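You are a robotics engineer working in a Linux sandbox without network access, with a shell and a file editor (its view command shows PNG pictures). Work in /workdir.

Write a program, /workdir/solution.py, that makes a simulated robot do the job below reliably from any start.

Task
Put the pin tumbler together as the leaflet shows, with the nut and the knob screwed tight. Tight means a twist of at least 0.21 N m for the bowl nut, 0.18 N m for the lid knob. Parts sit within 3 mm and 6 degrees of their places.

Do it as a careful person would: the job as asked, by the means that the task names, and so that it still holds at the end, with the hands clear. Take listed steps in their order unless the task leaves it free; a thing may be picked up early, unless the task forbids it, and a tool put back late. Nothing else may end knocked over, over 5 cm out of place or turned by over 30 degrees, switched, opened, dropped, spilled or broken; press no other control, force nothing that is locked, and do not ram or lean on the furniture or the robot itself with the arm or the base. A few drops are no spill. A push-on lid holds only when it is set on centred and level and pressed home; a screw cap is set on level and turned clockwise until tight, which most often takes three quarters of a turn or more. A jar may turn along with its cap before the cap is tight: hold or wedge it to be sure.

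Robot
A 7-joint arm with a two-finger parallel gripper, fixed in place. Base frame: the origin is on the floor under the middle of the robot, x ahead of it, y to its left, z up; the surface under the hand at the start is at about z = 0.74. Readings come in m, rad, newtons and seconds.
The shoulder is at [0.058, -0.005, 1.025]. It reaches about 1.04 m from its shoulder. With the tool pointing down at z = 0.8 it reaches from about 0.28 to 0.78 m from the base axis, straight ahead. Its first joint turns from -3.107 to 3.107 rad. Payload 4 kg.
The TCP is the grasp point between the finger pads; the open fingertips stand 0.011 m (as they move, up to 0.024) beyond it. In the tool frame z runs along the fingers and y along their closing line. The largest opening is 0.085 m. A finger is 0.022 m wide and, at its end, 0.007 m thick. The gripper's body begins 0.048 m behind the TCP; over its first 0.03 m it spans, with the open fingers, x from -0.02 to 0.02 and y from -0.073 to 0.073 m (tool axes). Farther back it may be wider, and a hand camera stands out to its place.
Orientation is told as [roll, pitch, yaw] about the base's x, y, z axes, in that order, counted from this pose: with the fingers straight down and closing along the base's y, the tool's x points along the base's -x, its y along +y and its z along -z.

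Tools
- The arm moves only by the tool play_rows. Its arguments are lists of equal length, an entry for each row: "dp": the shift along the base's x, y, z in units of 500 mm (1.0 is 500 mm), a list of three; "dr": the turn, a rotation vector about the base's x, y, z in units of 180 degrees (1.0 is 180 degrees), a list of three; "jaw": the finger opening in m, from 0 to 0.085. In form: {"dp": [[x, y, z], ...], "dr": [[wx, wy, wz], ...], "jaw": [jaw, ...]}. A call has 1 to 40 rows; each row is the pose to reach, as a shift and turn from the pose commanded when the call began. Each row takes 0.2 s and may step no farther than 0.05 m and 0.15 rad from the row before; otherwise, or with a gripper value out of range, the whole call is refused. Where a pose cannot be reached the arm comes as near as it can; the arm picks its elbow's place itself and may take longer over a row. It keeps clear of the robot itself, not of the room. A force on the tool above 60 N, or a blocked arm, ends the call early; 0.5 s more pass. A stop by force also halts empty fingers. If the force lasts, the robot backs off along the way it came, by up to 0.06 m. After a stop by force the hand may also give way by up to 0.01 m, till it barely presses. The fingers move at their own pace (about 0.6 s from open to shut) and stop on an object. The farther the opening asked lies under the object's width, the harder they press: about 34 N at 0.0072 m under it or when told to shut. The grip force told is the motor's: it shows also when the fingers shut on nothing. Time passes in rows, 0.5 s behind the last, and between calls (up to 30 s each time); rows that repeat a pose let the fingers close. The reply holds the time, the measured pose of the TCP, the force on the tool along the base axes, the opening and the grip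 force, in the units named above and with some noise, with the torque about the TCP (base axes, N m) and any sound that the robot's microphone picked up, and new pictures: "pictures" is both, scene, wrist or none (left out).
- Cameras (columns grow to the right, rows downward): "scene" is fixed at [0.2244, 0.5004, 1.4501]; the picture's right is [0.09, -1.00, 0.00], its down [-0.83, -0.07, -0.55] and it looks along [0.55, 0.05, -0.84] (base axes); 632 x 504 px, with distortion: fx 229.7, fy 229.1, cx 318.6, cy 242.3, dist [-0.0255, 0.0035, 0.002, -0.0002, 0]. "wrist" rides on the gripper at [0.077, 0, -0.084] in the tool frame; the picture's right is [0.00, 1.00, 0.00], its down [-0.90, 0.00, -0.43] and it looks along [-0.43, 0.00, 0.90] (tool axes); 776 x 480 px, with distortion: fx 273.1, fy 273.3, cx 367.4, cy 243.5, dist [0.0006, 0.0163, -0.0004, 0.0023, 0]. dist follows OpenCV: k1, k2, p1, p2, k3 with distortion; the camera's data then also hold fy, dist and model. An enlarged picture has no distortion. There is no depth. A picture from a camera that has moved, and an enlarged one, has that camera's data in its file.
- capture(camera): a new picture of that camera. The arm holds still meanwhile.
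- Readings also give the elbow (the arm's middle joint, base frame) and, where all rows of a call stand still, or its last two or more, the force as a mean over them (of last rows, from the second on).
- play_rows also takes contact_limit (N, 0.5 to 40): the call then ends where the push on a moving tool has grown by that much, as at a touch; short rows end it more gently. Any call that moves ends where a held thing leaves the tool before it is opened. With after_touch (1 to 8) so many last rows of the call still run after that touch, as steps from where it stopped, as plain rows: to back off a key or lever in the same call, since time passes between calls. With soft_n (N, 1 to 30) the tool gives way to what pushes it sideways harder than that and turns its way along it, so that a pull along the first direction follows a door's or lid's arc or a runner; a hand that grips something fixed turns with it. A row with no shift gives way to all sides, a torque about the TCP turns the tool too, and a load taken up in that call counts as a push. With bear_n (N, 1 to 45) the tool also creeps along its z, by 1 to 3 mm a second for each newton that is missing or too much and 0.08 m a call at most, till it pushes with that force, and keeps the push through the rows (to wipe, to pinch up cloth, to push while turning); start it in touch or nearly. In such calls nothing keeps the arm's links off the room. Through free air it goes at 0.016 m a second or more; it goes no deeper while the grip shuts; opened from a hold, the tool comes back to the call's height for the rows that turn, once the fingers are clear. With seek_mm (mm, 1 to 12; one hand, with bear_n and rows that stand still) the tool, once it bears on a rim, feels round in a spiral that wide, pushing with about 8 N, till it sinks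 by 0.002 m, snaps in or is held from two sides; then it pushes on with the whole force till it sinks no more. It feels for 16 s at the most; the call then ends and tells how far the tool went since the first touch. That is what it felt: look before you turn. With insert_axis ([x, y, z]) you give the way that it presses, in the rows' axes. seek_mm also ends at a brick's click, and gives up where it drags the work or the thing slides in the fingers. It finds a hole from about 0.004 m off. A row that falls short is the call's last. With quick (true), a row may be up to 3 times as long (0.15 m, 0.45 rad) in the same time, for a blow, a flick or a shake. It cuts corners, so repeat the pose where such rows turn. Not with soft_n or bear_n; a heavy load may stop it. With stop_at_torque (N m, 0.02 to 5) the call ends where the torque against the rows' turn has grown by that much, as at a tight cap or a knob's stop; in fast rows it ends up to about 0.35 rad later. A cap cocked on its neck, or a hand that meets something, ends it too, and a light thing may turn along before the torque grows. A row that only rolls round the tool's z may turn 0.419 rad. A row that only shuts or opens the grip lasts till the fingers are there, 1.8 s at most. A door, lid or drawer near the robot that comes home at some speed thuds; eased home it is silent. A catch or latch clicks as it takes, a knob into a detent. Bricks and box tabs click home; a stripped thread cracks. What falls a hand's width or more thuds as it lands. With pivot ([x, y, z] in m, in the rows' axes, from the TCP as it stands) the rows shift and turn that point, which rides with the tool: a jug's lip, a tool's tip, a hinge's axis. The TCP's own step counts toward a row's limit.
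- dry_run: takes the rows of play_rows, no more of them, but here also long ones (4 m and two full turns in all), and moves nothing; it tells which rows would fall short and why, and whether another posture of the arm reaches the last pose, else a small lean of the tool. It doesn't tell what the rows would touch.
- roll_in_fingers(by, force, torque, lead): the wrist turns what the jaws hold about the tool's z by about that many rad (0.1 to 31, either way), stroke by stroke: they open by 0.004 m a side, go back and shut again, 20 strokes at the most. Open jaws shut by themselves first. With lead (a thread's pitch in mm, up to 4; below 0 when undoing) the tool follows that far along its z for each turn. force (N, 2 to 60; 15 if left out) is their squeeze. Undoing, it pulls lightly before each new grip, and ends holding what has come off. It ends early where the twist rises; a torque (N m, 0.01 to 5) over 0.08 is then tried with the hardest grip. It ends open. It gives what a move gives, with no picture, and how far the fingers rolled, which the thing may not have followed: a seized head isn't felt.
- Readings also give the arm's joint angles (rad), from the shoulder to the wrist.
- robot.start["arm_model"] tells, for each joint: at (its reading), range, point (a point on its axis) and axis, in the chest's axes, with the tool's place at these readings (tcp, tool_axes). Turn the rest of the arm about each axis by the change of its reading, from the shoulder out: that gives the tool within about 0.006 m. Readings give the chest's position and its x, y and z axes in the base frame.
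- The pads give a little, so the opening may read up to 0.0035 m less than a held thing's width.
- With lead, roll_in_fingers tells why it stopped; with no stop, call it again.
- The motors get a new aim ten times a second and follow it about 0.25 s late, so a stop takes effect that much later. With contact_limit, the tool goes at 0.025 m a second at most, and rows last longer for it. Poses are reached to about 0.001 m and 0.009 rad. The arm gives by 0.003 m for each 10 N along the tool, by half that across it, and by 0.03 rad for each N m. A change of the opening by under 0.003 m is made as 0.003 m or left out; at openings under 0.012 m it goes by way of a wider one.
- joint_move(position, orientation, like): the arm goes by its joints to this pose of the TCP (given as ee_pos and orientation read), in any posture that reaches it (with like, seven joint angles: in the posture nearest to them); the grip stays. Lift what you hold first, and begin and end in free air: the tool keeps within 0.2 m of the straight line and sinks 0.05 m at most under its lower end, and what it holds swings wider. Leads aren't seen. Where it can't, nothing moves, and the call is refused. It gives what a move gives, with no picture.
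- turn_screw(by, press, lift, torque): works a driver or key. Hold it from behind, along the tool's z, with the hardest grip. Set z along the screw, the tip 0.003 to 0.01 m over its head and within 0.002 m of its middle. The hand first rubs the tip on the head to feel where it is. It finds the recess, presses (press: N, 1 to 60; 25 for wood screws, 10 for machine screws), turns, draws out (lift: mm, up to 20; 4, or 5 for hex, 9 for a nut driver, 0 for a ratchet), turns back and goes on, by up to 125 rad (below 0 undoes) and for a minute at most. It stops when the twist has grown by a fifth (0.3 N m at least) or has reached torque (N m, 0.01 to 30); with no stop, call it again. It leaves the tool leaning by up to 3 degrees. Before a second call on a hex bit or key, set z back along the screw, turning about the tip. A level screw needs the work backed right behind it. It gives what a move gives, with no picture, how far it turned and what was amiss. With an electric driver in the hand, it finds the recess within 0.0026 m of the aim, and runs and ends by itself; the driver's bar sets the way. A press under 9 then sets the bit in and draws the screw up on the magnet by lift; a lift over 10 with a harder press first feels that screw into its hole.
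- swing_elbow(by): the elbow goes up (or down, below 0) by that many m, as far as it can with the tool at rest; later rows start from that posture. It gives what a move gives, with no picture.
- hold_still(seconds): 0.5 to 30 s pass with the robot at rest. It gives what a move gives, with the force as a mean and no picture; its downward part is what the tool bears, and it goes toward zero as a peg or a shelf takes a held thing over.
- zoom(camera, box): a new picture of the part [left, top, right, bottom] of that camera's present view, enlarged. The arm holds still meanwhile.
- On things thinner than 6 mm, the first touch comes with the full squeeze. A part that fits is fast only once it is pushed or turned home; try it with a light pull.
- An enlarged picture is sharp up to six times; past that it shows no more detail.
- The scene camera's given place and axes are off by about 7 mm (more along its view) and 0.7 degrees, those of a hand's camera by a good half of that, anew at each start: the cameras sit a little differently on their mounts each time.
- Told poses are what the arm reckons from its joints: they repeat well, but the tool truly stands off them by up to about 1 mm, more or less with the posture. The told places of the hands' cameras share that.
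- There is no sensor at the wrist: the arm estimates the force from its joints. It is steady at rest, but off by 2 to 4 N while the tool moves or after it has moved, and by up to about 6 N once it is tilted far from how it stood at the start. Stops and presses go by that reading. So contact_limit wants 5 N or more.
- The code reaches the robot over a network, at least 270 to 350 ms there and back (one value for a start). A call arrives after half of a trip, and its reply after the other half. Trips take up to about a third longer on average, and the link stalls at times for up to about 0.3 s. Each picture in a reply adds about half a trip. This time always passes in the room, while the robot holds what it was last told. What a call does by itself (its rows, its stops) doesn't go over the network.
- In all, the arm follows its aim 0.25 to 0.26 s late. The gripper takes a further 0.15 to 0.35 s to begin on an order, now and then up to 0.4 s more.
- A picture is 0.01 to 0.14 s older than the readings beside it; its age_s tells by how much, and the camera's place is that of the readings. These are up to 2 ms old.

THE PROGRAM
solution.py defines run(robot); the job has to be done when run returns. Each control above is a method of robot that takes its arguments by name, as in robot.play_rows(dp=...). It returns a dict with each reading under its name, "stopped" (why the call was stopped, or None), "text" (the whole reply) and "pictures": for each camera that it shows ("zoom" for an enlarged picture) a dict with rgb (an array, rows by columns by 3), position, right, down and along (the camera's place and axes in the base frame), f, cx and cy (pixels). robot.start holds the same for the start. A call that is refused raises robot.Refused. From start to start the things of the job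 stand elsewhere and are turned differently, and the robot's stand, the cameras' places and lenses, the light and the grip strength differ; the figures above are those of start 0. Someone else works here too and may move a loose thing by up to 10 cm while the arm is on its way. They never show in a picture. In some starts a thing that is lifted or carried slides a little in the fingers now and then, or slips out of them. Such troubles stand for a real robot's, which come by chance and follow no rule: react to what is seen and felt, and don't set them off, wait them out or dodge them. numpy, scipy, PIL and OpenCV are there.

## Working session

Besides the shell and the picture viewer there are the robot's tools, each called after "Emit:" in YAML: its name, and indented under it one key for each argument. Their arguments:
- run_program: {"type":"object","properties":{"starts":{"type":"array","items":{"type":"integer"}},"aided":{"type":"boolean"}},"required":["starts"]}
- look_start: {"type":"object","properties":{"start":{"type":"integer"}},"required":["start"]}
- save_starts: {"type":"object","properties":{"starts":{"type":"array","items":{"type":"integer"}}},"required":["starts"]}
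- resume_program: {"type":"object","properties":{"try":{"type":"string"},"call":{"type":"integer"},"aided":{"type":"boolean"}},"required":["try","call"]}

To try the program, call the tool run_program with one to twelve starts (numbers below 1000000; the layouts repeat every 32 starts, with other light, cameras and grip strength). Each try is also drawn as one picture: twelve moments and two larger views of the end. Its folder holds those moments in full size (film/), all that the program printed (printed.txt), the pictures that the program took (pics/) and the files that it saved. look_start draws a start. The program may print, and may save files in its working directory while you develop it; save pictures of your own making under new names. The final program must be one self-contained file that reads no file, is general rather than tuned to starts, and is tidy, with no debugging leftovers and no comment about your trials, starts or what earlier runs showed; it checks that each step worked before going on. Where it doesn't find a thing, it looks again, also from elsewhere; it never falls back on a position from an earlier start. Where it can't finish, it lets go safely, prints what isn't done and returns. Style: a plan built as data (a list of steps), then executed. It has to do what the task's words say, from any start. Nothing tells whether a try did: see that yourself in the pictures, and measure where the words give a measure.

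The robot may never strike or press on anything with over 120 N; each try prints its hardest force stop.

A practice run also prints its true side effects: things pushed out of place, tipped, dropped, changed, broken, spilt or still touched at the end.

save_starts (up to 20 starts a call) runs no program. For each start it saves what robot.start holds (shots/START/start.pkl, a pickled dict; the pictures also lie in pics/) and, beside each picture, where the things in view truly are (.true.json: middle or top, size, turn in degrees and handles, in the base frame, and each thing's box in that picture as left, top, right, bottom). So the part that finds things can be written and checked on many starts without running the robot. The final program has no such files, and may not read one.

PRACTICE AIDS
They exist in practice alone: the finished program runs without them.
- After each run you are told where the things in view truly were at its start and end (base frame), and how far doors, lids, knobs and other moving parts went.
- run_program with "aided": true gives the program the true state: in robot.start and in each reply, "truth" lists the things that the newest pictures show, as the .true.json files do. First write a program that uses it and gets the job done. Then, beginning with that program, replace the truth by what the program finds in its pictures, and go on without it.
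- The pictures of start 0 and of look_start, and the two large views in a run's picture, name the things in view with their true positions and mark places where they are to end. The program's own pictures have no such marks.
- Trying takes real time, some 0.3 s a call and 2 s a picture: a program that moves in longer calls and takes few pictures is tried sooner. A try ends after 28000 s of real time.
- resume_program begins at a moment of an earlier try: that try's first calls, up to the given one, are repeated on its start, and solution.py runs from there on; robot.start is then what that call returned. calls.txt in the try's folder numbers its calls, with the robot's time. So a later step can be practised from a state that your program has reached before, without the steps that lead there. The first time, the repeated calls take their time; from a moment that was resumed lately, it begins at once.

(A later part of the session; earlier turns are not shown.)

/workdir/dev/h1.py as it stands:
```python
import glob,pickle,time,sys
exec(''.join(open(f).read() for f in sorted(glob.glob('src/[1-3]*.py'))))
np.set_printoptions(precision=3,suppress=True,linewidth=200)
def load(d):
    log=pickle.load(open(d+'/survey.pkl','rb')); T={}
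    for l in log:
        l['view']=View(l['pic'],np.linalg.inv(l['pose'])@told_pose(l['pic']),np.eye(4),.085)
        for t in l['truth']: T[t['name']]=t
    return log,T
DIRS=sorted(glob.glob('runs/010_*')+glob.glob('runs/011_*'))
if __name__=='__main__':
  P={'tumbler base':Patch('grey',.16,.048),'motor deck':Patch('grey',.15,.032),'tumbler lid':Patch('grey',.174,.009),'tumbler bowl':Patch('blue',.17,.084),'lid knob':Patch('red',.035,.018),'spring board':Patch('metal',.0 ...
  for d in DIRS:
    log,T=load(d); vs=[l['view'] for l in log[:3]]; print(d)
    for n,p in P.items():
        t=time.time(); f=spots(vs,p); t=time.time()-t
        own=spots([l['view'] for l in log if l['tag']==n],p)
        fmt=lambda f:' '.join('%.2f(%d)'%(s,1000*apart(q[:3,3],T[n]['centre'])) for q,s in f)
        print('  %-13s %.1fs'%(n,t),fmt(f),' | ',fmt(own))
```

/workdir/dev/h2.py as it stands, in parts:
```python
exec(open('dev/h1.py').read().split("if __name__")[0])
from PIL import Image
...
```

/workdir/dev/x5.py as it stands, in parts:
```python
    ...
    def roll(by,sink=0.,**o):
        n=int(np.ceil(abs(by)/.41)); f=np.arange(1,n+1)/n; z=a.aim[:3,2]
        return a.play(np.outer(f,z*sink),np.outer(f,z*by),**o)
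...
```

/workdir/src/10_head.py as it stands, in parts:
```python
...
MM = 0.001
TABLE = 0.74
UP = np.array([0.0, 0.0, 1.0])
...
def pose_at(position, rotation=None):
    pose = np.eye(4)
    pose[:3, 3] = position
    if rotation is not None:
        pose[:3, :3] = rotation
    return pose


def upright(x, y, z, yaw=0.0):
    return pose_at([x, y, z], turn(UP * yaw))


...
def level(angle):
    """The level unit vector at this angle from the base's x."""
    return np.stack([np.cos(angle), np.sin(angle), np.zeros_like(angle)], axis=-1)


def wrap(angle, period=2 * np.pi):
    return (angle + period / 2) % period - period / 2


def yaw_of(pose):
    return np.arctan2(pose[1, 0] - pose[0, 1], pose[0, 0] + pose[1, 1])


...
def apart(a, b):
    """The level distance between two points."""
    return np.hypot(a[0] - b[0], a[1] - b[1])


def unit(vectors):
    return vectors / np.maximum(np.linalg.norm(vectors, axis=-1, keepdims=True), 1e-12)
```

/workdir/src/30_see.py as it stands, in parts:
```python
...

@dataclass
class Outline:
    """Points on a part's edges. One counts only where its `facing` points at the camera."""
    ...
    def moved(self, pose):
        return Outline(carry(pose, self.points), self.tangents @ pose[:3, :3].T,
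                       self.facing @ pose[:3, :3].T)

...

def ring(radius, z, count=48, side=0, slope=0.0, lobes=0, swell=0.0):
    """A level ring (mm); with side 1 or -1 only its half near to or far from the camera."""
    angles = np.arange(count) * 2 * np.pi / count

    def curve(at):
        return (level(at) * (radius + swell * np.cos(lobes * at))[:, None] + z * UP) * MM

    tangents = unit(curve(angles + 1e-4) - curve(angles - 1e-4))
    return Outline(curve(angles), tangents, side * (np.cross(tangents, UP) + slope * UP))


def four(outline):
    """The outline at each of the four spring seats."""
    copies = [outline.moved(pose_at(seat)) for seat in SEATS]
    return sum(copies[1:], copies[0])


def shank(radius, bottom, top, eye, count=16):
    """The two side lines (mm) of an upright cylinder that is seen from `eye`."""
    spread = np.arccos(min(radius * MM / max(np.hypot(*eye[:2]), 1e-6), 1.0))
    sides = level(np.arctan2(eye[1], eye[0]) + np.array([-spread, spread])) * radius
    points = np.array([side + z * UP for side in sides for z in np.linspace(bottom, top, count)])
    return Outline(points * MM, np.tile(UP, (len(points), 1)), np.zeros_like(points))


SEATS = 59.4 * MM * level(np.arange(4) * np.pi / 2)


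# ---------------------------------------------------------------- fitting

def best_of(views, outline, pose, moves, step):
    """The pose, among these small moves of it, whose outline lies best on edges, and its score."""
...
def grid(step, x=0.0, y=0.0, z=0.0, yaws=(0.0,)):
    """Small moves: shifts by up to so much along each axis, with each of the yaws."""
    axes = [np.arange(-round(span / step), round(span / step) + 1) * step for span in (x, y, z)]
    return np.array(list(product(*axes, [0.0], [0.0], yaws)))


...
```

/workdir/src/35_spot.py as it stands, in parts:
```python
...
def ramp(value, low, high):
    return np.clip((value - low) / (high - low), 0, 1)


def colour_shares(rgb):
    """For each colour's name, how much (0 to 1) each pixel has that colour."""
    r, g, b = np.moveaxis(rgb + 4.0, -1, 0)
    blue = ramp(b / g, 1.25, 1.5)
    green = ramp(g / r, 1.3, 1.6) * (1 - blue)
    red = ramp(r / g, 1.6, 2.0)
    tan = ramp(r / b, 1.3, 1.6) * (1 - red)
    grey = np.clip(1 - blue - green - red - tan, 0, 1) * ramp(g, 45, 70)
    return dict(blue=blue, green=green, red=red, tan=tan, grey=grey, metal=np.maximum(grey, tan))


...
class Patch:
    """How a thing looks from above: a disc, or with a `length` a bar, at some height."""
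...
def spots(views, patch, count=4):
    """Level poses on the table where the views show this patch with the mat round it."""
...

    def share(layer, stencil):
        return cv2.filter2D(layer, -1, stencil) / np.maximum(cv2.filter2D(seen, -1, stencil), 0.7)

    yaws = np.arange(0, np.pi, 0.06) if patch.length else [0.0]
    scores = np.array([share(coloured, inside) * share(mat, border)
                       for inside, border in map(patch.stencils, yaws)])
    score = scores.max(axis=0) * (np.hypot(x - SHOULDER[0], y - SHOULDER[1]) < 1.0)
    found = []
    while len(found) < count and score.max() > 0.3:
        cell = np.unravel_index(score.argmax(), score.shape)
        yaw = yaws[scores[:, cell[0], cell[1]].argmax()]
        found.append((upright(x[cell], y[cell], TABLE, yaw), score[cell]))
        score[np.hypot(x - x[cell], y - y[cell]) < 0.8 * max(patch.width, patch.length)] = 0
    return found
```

View /workdir/pics/a.png

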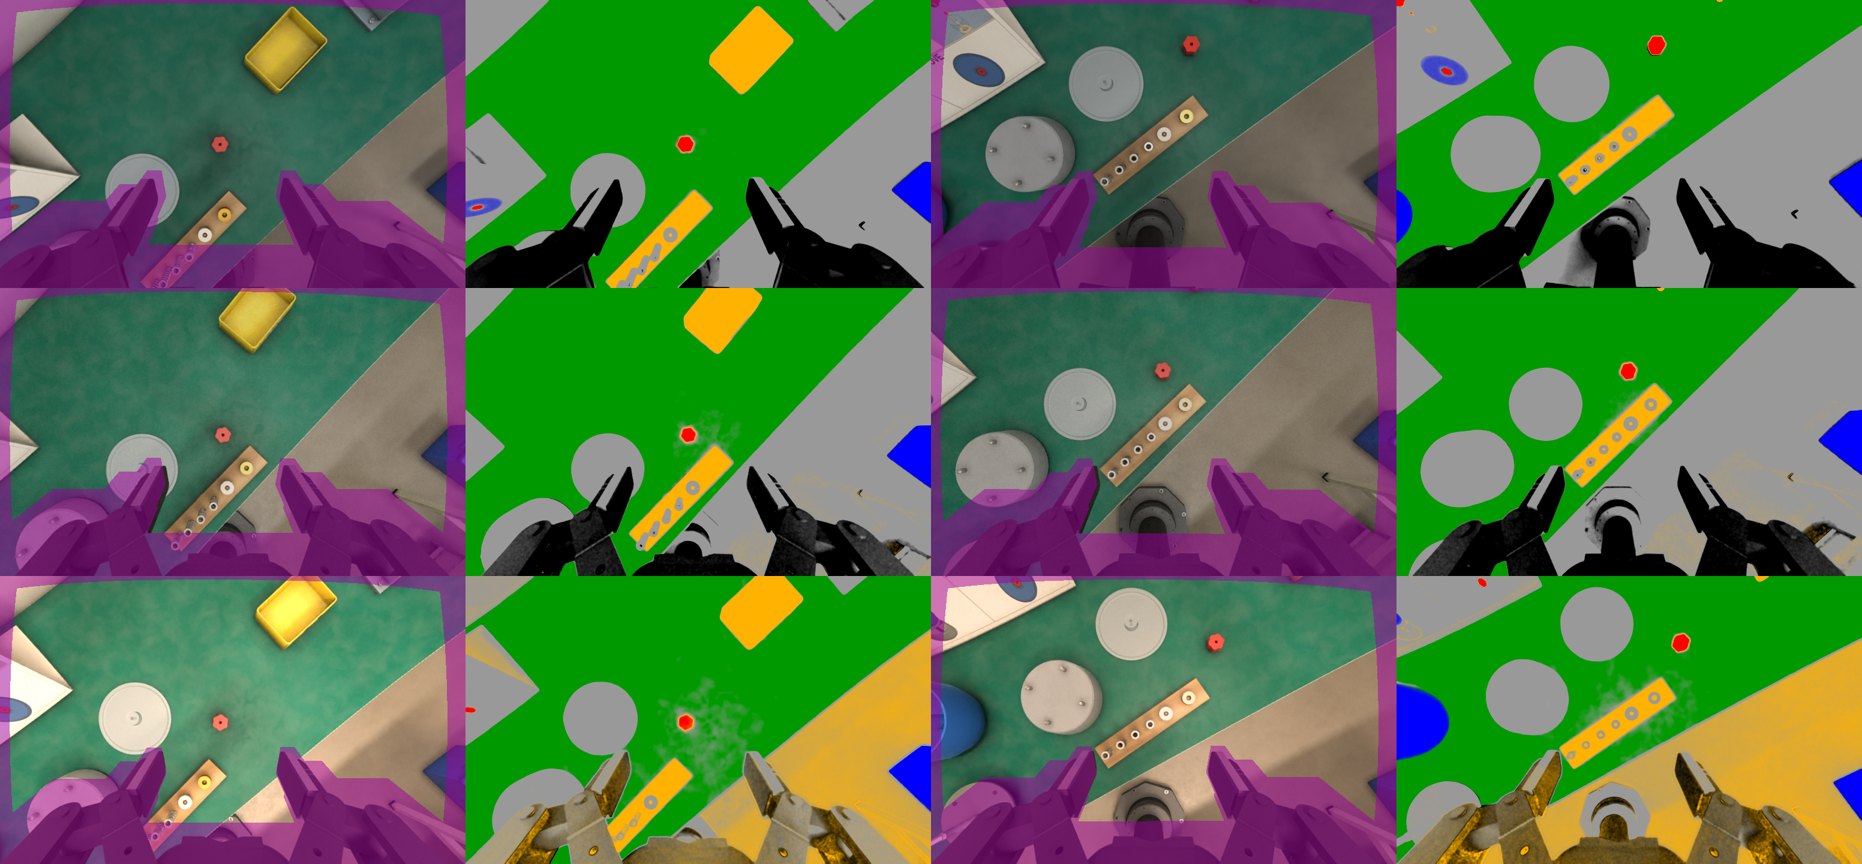

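```bash
cd /workdir; python - <<'EOF'
s=open('src/35_spot.py').read()
a=s.index('    green = ramp'); b=s.index('@dataclass')
s=s[:a]+'''    green = ramp(g / r, 1.22, 1.4) * (1 - blue)
    red = ramp(r / g, 1.5, 1.8)
    return dict(blue=blue, green=green, red=red, plain=np.clip(1 - blue - green - red, 0, 1))


'''+s[b:]
s=s.replace('''        found.append((upright(x[cell], y[cell], TABLE, yaw), score[cell]))''','''        found.append(upright(x[cell], y[cell], TABLE, yaw))''').replace('score.max() > 0.3:','score.max() > max(0.35, 0.55 * best):').replace('    found = []\n','    found, best = [], score.max()\n')
open('src/35_spot.py','w').write(s)
s=open('src/30_see.py').read()
a=s.index('def ring('); b=s.index('SEATS =')
s=s[:a]+'''def ring(radius, z, count=48, side=0, slope=0.0, lobes=0, swell=0.0):
    """A level ring (mm); with side 1 or -1 only its part near to or far from the camera."""
    angles = np.arange(count) * 2 * np.pi / count

    def curve(at):
        return (level(at) * (radius + swell * np.cos(lobes * at))[:, None] + z * UP) * MM

    tangents = unit(curve(angles + 1e-4) - curve(angles - 1e-4))
    return Outline(curve(angles), tangents, side * np.cross(tangents, UP) + slope * UP)


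def frame(length, width, z, count=16):
    """A level rectangle (mm)."""
    corners = np.array([[x * length / 2, y * width / 2, z]
                        for x, y in ((1, 1), (-1, 1), (-1, -1), (1, -1))]) * MM
    sides = np.roll(corners, -1, axis=0) - corners
    points = (corners + np.linspace(0.1, 0.9, count)[:, None, None] * sides).reshape(-1, 3)
    return Outline(points, np.tile(unit(sides), (count, 1)), np.zeros_like(points))


def repeated(outline, places):
    copies = [outline.moved(pose_at(place)) for place in places]
    return sum(copies[1:], copies[0])


'''+s[s.index('# ---------------------------------------------------------------- fitting'):]
open('src/30_see.py','w').write(s)
EOF
cat > dev/h3.py <<'EOF'
exec(open('dev/h1.py').read().split("if __name__")[0])
NEAR,FAR=1,-1
PEGS = 59.4 * MM * level(np.arange(4) * np.pi / 2)
POSTS = np.array([[x,0,z] for x,z in ((-125,8),(-85,8),(-45,8),(-5,8),(40,14),(105,8))])*MM
O={'tumbler base':(Patch('plain',.16,.048),ring(80,47.2,64,FAR,.2)+ring(86,1,48,NEAR,-.2)+repeated(ring(4,62,12),PEGS),np.pi/2),
 'motor deck':(Patch('plain',.15,.032),ring(75,32.2,64)+repeated(ring(4.9,32.2,12),PEGS),np.pi/2),
 'tumbler lid':(Patch('plain',.174,.009),ring(87,9.3,96)+ring(16,22,32),0),
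 'tumbler bowl':(Patch('blue',.17,.084),ring(85,84,72)+ring(15,62,32)+ring(7.3,62,24),0),
 'lid knob':(Patch('red',.035,.018),ring(17.35,19.6,48,FAR,.3,6,1.25)+ring(3.6,19.6,12),np.pi/3),
 'spring board':(Patch('plain',.06,.008,.3),frame(300,60,8)+repeated(ring(9.3,38,16)+ring(5.6,38,12),POSTS[:4])+repeated(ring(16,5,24)+ring(5.6,5,12),POSTS[4:5])+repeated(ring(15.6,10,24)+ring(5.6,11,12),POSTS[5:]),np.pi)}
for d in DIRS:
    log,T=load(d); print(d)
    for n,(p,o,per) in O.items():
      out=[]
      for vs in ([l['view'] for l in log[:3]],[l['view'] for l in log if l['tag']==n]):
        t=time.time(); r=[]
        for c in spots(vs,p):
            yaws=np.arange(0,per,.08) if per else [0.]
            if p.length: yaws=[a+b for a in (0,np.pi) for b in np.arange(-.06,.061,.015)]
            c,s=best_of(vs,o,c,grid(2*MM,10*MM,10*MM,0,yaws),3*MM)
            r.append('%.2f(%d,%d)'%(s,1000*apart(c[:3,3],T[n]['centre']),np.degrees(wrap(yaw_of(c)-np.radians(T[n]['yaw'])-(np.pi/4 if per==np.pi/2 else 0),2*np.pi if p.length else per or 1e-9))))
        out.append(' '.join(r))
      print('  %-13s'%n,'  |  '.join(out))
EOF
python dev/h3.py
```

```text
runs/010_start1
  tumbler base  0.55(6,0) 0.26(249,0) 0.19(242,4)  |  0.81(6,0) 0.42(214,0)
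  motor deck    0.52(6,-2) 0.21(477,-16) 0.25(255,-16)  |  0.60(7,1) 0.33(445,-20)
  tumbler lid   0.39(231,0) 0.60(5,0) 0.40(476,0)  |  0.70(9,0) 0.64(225,0)
  tumbler bowl  0.61(6,0)  |  0.87(7,0)
  lid knob      0.71(7,0)  |  0.84(7,0)
  spring board  0.53(7,0) 0.14(255,-178)  |  0.85(6,0) 0.30(469,-176)
runs/010_start2
  tumbler base  0.48(3,0) 0.26(299,0) 0.26(265,4) 0.15(288,-44)  |  0.75(3,0) 0.37(230,0)
  motor deck    0.50(1,24) 0.22(542,20)  |  0.54(3,24) 0.42(496,20)
  tumbler lid   0.40(269,0) 0.57(6,0) 0.45(561,0)  |  0.67(3,0)
  tumbler bowl  0.61(4,0)  |  0.85(2,0)
  lid knob      0.54(6,18)  |  0.65(5,18)
  spring board  0.67(4,0) 0.08(354,176)  |  0.82(3,0)
runs/010_start3
  tumbler base  0.56(6,0) 0.32(300,0) 0.16(277,27)  |  0.78(5,0) 0.41(228,0)
  motor deck    0.50(6,9) 0.22(553,9)  |  0.56(7,9)
  tumbler lid   0.39(270,0) 0.59(6,0) 0.47(573,0)  |  0.70(7,0)
  tumbler bowl  0.29(15,0)  |  0.88(5,0)
  lid knob      0.49(7,25)  |  0.58(6,25)
  spring board  0.48(7,0) 0.14(458,177) 0.08(383,178)  |  0.85(6,0) 0.24(394,174)
runs/010_start4
  tumbler base  0.45(2,0) 0.31(238,0) 0.19(227,0) 0.16(268,4)  |  0.76(2,0) 0.34(228,0)
  motor deck    0.66(1,1) 0.22(449,1)  |  0.77(1,1) 0.37(419,-2)
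  tumbler lid   0.41(259,0) 0.59(4,0)  |  0.66(2,0)
  tumbler bowl  0.61(7,0)  |  0.86(0,0)
  lid knob      0.64(8,-1)  |  0.82(1,-1)
  spring board  0.61(1,0) 0.11(361,172) 0.07(283,172)  |  0.80(1,0)
runs/010_start5
  tumbler base  0.61(4,0) 0.28(258,9)  |  0.82(3,0) 0.41(208,0)
  motor deck    0.53(2,-35) 0.24(476,-35)  |  0.56(1,-35) 0.32(443,-35)
  tumbler lid   0.72(4,0) 0.41(236,0) 0.39(490,0)  |  0.69(1,0) 0.63(235,0)
  tumbler bowl  0.25(27,0)  |  0.87(3,0)
  lid knob      0.78(4,-7)  |  0.80(3,-2)
  spring board  0.66(4,0) 0.14(249,-171)  |  0.86(3,0) 0.28(403,-165)
runs/010_start6
  tumbler base  0.56(2,0) 0.30(280,4)  |  0.82(3,0) 0.41(199,0)
  motor deck    0.23(484,-20) 0.65(4,-1) 0.23(284,-10)  |  0.37(450,-20) 0.71(3,-1) 0.25(258,-20)
  tumbler lid   0.64(3,0) 0.35(232,0) 0.48(506,0)  |  0.70(3,0) 0.57(230,0)
  tumbler bowl  0.76(4,0)  |  0.87(3,0)
  lid knob      0.57(4,13)  |  0.73(2,13)
  spring board  0.71(4,0) 0.33(583,-178)  |  0.88(4,0)
runs/011_start10
  tumbler base  0.51(5,0) 0.37(300,0) 0.27(225,0)  |  0.41(207,0) 0.68(2,0)
  motor deck    0.58(0,-34) 0.22(502,-34) 0.23(309,-29)  |  0.54(3,-34) 0.34(478,-29) 0.20(267,-29)
  tumbler lid   0.62(5,0) 0.38(226,0) 0.52(521,0)  |  0.66(2,0) 0.62(231,0)
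  tumbler bowl  0.67(6,0)  |  0.83(3,0)
  lid knob      0.49(10,22)  |  0.58(3,22)
  spring board  0.58(2,0) 0.06(302,177)  |  0.77(1,0) 0.20(417,-179)
runs/011_start11
  tumbler base  0.54(5,0) 0.40(221,9)  |  0.75(4,0) 0.40(197,0)
  motor deck    0.26(421,6) 0.68(5,2) 0.29(234,2)  |  0.81(5,2) 0.36(393,6)
  tumbler lid   0.41(216,0) 0.62(5,0) 0.37(416,0)  |  0.68(7,0) 0.50(219,0)
  tumbler bowl  0.70(9,0)  |  0.87(5,0)
  lid knob      0.56(4,19)  |  0.63(5,19)
  spring board  0.68(5,0)  |  0.84(6,0)
runs/011_start12
  tumbler base  0.60(4,0) 0.27(318,0)  |  0.76(2,0) 0.41(211,0)
  motor deck    0.29(538,13) 0.53(2,13)  |  0.56(4,13) 0.50(507,18) 0.25(290,18)
  tumbler lid   0.74(7,0) 0.38(238,0) 0.39(558,0)  |  0.71(5,0)
  tumbler bowl  0.76(6,0)  |  0.89(3,0)
  lid knob      0.85(8,0)  |  0.86(2,0)
  spring board  0.78(3,0) 0.26(488,172) 0.15(715,81)  |  0.86(2,0) 0.22(428,172)
runs/011_start13
  tumbler base  0.62(3,0) 0.24(227,0)  |  0.79(3,0) 0.42(203,0)
  motor deck    0.50(5,-44) 0.25(469,-39)  |  0.56(4,-44) 0.33(444,-39)
  tumbler lid   0.77(4,0) 0.37(222,0) 0.34(475,0)  |  0.70(4,0) 0.56(225,0)
  tumbler bowl    |  0.86(5,0)
  lid knob      0.83(4,-3)  |  0.85(4,-3)
  spring board  0.82(4,0)  |  0.88(5,0) 0.21(461,-173)
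runs/011_start14
  tumbler base  0.58(6,0) 0.30(303,0)  |  0.73(3,0) 0.47(181,0)
  motor deck    0.26(483,-40) 0.54(4,-40)  |  0.56(5,-40) 0.34(455,-40) 0.23(267,-40)
  tumbler lid   0.72(6,0) 0.40(198,0)  |  0.71(6,0) 0.67(206,0)
  tumbler bowl  0.83(5,0)  |  0.89(5,0)
  lid knob      0.63(7,21)  |  0.60(5,21)
  spring board  0.80(6,0) 0.14(336,175) 0.13(849,85) 0.22(481,169)  |  0.85(3,0) 0.22(403,170)
runs/011_start15
  tumbler base  0.48(0,0) 0.46(282,0)  |  0.43(183,0) 0.69(2,0)
  motor deck    0.24(454,-2) 0.82(4,1) 0.25(295,1)  |  0.82(3,1) 0.22(260,-2) 0.29(429,1)
  tumbler lid   0.55(0,0) 0.39(198,0) 0.49(458,0)  |  0.66(4,0) 0.40(197,0)
  tumbler bowl  0.66(0,0)  |  0.81(1,0)
  lid knob      0.49(3,22)  |  0.60(2,22)
  spring board  0.45(5,0) 0.07(400,0)  |  0.80(4,0) 0.15(391,177)
runs/011_start7
  tumbler base  0.61(3,0) 0.34(265,9) 0.23(252,4)  |  0.80(3,0) 0.38(234,0)
  motor deck    0.81(4,0) 0.29(506,0)  |  0.88(3,0) 0.37(479,4)
  tumbler lid   0.75(3,0) 0.40(251,0)  |  0.70(5,0)
  tumbler bowl  0.77(5,0)  |  0.88(4,0)
  lid knob      0.64(3,17)  |  0.66(3,17)
  spring board  0.81(3,0) 0.13(379,-174) 0.11(834,95)  |  0.86(3,0) 0.22(511,89)
runs/011_start8
  tumbler base  0.45(4,0) 0.22(197,9) 0.30(313,0)  |  0.77(5,0) 0.39(199,0)
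  motor deck    0.21(504,0) 0.67(6,0) 0.24(298,3)  |  0.39(468,3) 0.82(6,0) 0.26(272,3)
  tumbler lid   0.36(232,0) 0.61(5,0) 0.46(532,0)  |  0.67(4,0) 0.68(229,0)
  tumbler bowl  0.64(3,0)  |  0.86(5,0)
  lid knob      0.44(11,-23)  |  0.62(4,-9)
  spring board  0.55(7,0) 0.22(444,172)  |  0.78(6,0) 0.23(450,175)
runs/011_start9
  tumbler base  0.58(5,0) 0.30(250,9)  |  0.78(6,0) 0.38(253,0)
  motor deck    0.26(497,4) 0.59(7,4) 0.25(258,4)  |  0.63(7,4) 0.34(475,4) 0.24(230,8)
  tumbler lid   0.73(6,0) 0.35(270,0)  |  0.70(6,0)
  tumbler bowl  0.76(5,0)  |  0.86(5,0)
  lid knob      0.67(5,-7)  |  0.72(5,-7)
  spring board  0.76(5,0)  |  0.84(6,0)
```

```bash
cd /workdir; python - <<'EOF'
import pickle,numpy as np
for k in range(16):
    s=pickle.load(open(f'shots/{k}/start.pkl','rb'))
    print(k,s['chest position'],np.round(s['chest axes'],3).tolist()[0],s['ee_pos'],s['orientation'])
print(list(s)); print(s['arm_model'])
EOF
```

```text
0 [-0.0002, -0.0, 1.0248] [1.0, 0.0, 0.0] [0.4349, 0.1487, 1.0383] [0.0, 0.0, 0.0]
1 [-0.0001, -0.0002, 1.0248] [1.0, 0.0, 0.0] [0.4574, -0.0494, 1.097] [0.0, -0.002, 0.0]
2 [0.0003, 0.0002, 1.025] [1.0, 0.0, 0.0] [0.5115, 0.0119, 1.0415] [0.0, 0.0, 0.003]
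3 [0.0002, 0.0, 1.0248] [1.0, 0.0, 0.0] [0.1182, 0.4442, 1.0354] [0.0, 0.0, 0.002]
4 [-0.0001, 0.0001, 1.0248] [1.0, 0.0, 0.0] [0.5144, -0.0435, 1.0565] [0.0, 0.0, 0.0]
5 [-0.0, 0.0002, 1.0246] [1.0, 0.0, 0.0] [0.5184, 0.1637, 1.0031] [0.0, 0.0, 0.0]
6 [-0.0, -0.0001, 1.0249] [1.0, 0.0, 0.0] [0.3096, 0.34, 1.0823] [0.002, 0.0, 0.0]
7 [-0.0, 0.0001, 1.0248] [1.0, 0.0, 0.0] [0.3052, 0.344, 1.0164] [0.0, 0.0, 0.0]
8 [0.0001, -0.0001, 1.0247] [1.0, 0.0, 0.0] [0.4371, -0.1424, 1.0694] [0.0, 0.0, 0.0]
9 [-0.0001, 0.0, 1.0249] [1.0, 0.0, 0.0] [0.4561, 0.2959, 1.046] [0.002, -0.002, 0.0]
10 [0.0001, 0.0, 1.0247] [1.0, 0.0, 0.0] [0.4449, -0.0351, 1.0488] [0.0, -0.001, 0.0]
11 [0.0, -0.0002, 1.0248] [1.0, 0.0, 0.0] [0.3922, 0.2393, 1.1056] [-0.002, 0.002, 0.0]
12 [0.0001, 0.0, 1.0248] [1.0, 0.0, 0.0] [0.4828, 0.2493, 1.0201] [0.0, 0.0, 0.0]
13 [0.0001, -0.0, 1.0248] [1.0, 0.0, 0.0] [0.5357, 0.0916, 1.0055] [-0.002, -0.002, 0.0]
14 [0.0001, -0.0003, 1.0249] [1.0, 0.0, 0.0] [0.4018, -0.2229, 1.0891] [0.002, -0.002, 0.004]
15 [-0.0, 0.0001, 1.0249] [1.0, 0.0, 0.0] [0.4499, 0.181, 1.0156] [0.0, 0.0, 0.0]
['stopped', 'text', 'time_s', 'ee_pos', 'orientation', 'wrist_force', 'torque', 'opening', 'grip_force', 'joint angles', 'elbow', 'chest position', 'chest axes', 'pictures', 'arm_model']
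{'at': [-0.0562, 0.40527, -0.70843, 1.55561, 0.27175, 1.2816, 2.45149], 'range': [[-3.05433, 3.05433], [-2.19911, 2.19911], [-3.05433, 3.05433], [0.03491, 2.53073], [-3.05433, 3.05433], [-2.04204, 2.04204], [-3.05433, 3.05433]], 'point': [[0.06, 0.0, -0.1284], [0.0597, -0.0054, 0.0], [0.1421, -0.0164, 0.1933], [0.2214, -0.016, 0.3883], [0.372, 0.1162, 0.3305], [0.4501, 0.1809, 0.3002], [0.4501, 0.1809, 0.1328]], 'axis': [[0.0, 0.0, 1.0], [0.0562, 0.9984, 0.0], [-0.3936, 0.0222, -0.919], [-0.5543, 0.7918, 0.2565], [-0.7392, -0.6099, 0.2854], [-0.6366, 0.7712, -0.0008], [-0.0002, 0.0008, 1.0]], 'slides': [False, False, False, False, False, False, False], 'tcp': [0.4501, 0.1808, -0.0093], 'tool_axes': [[-1.0, 0.0001, -0.0002], [0.0001, 1.0, -0.0008], [0.0002, -0.0008, -1.0]]}
```

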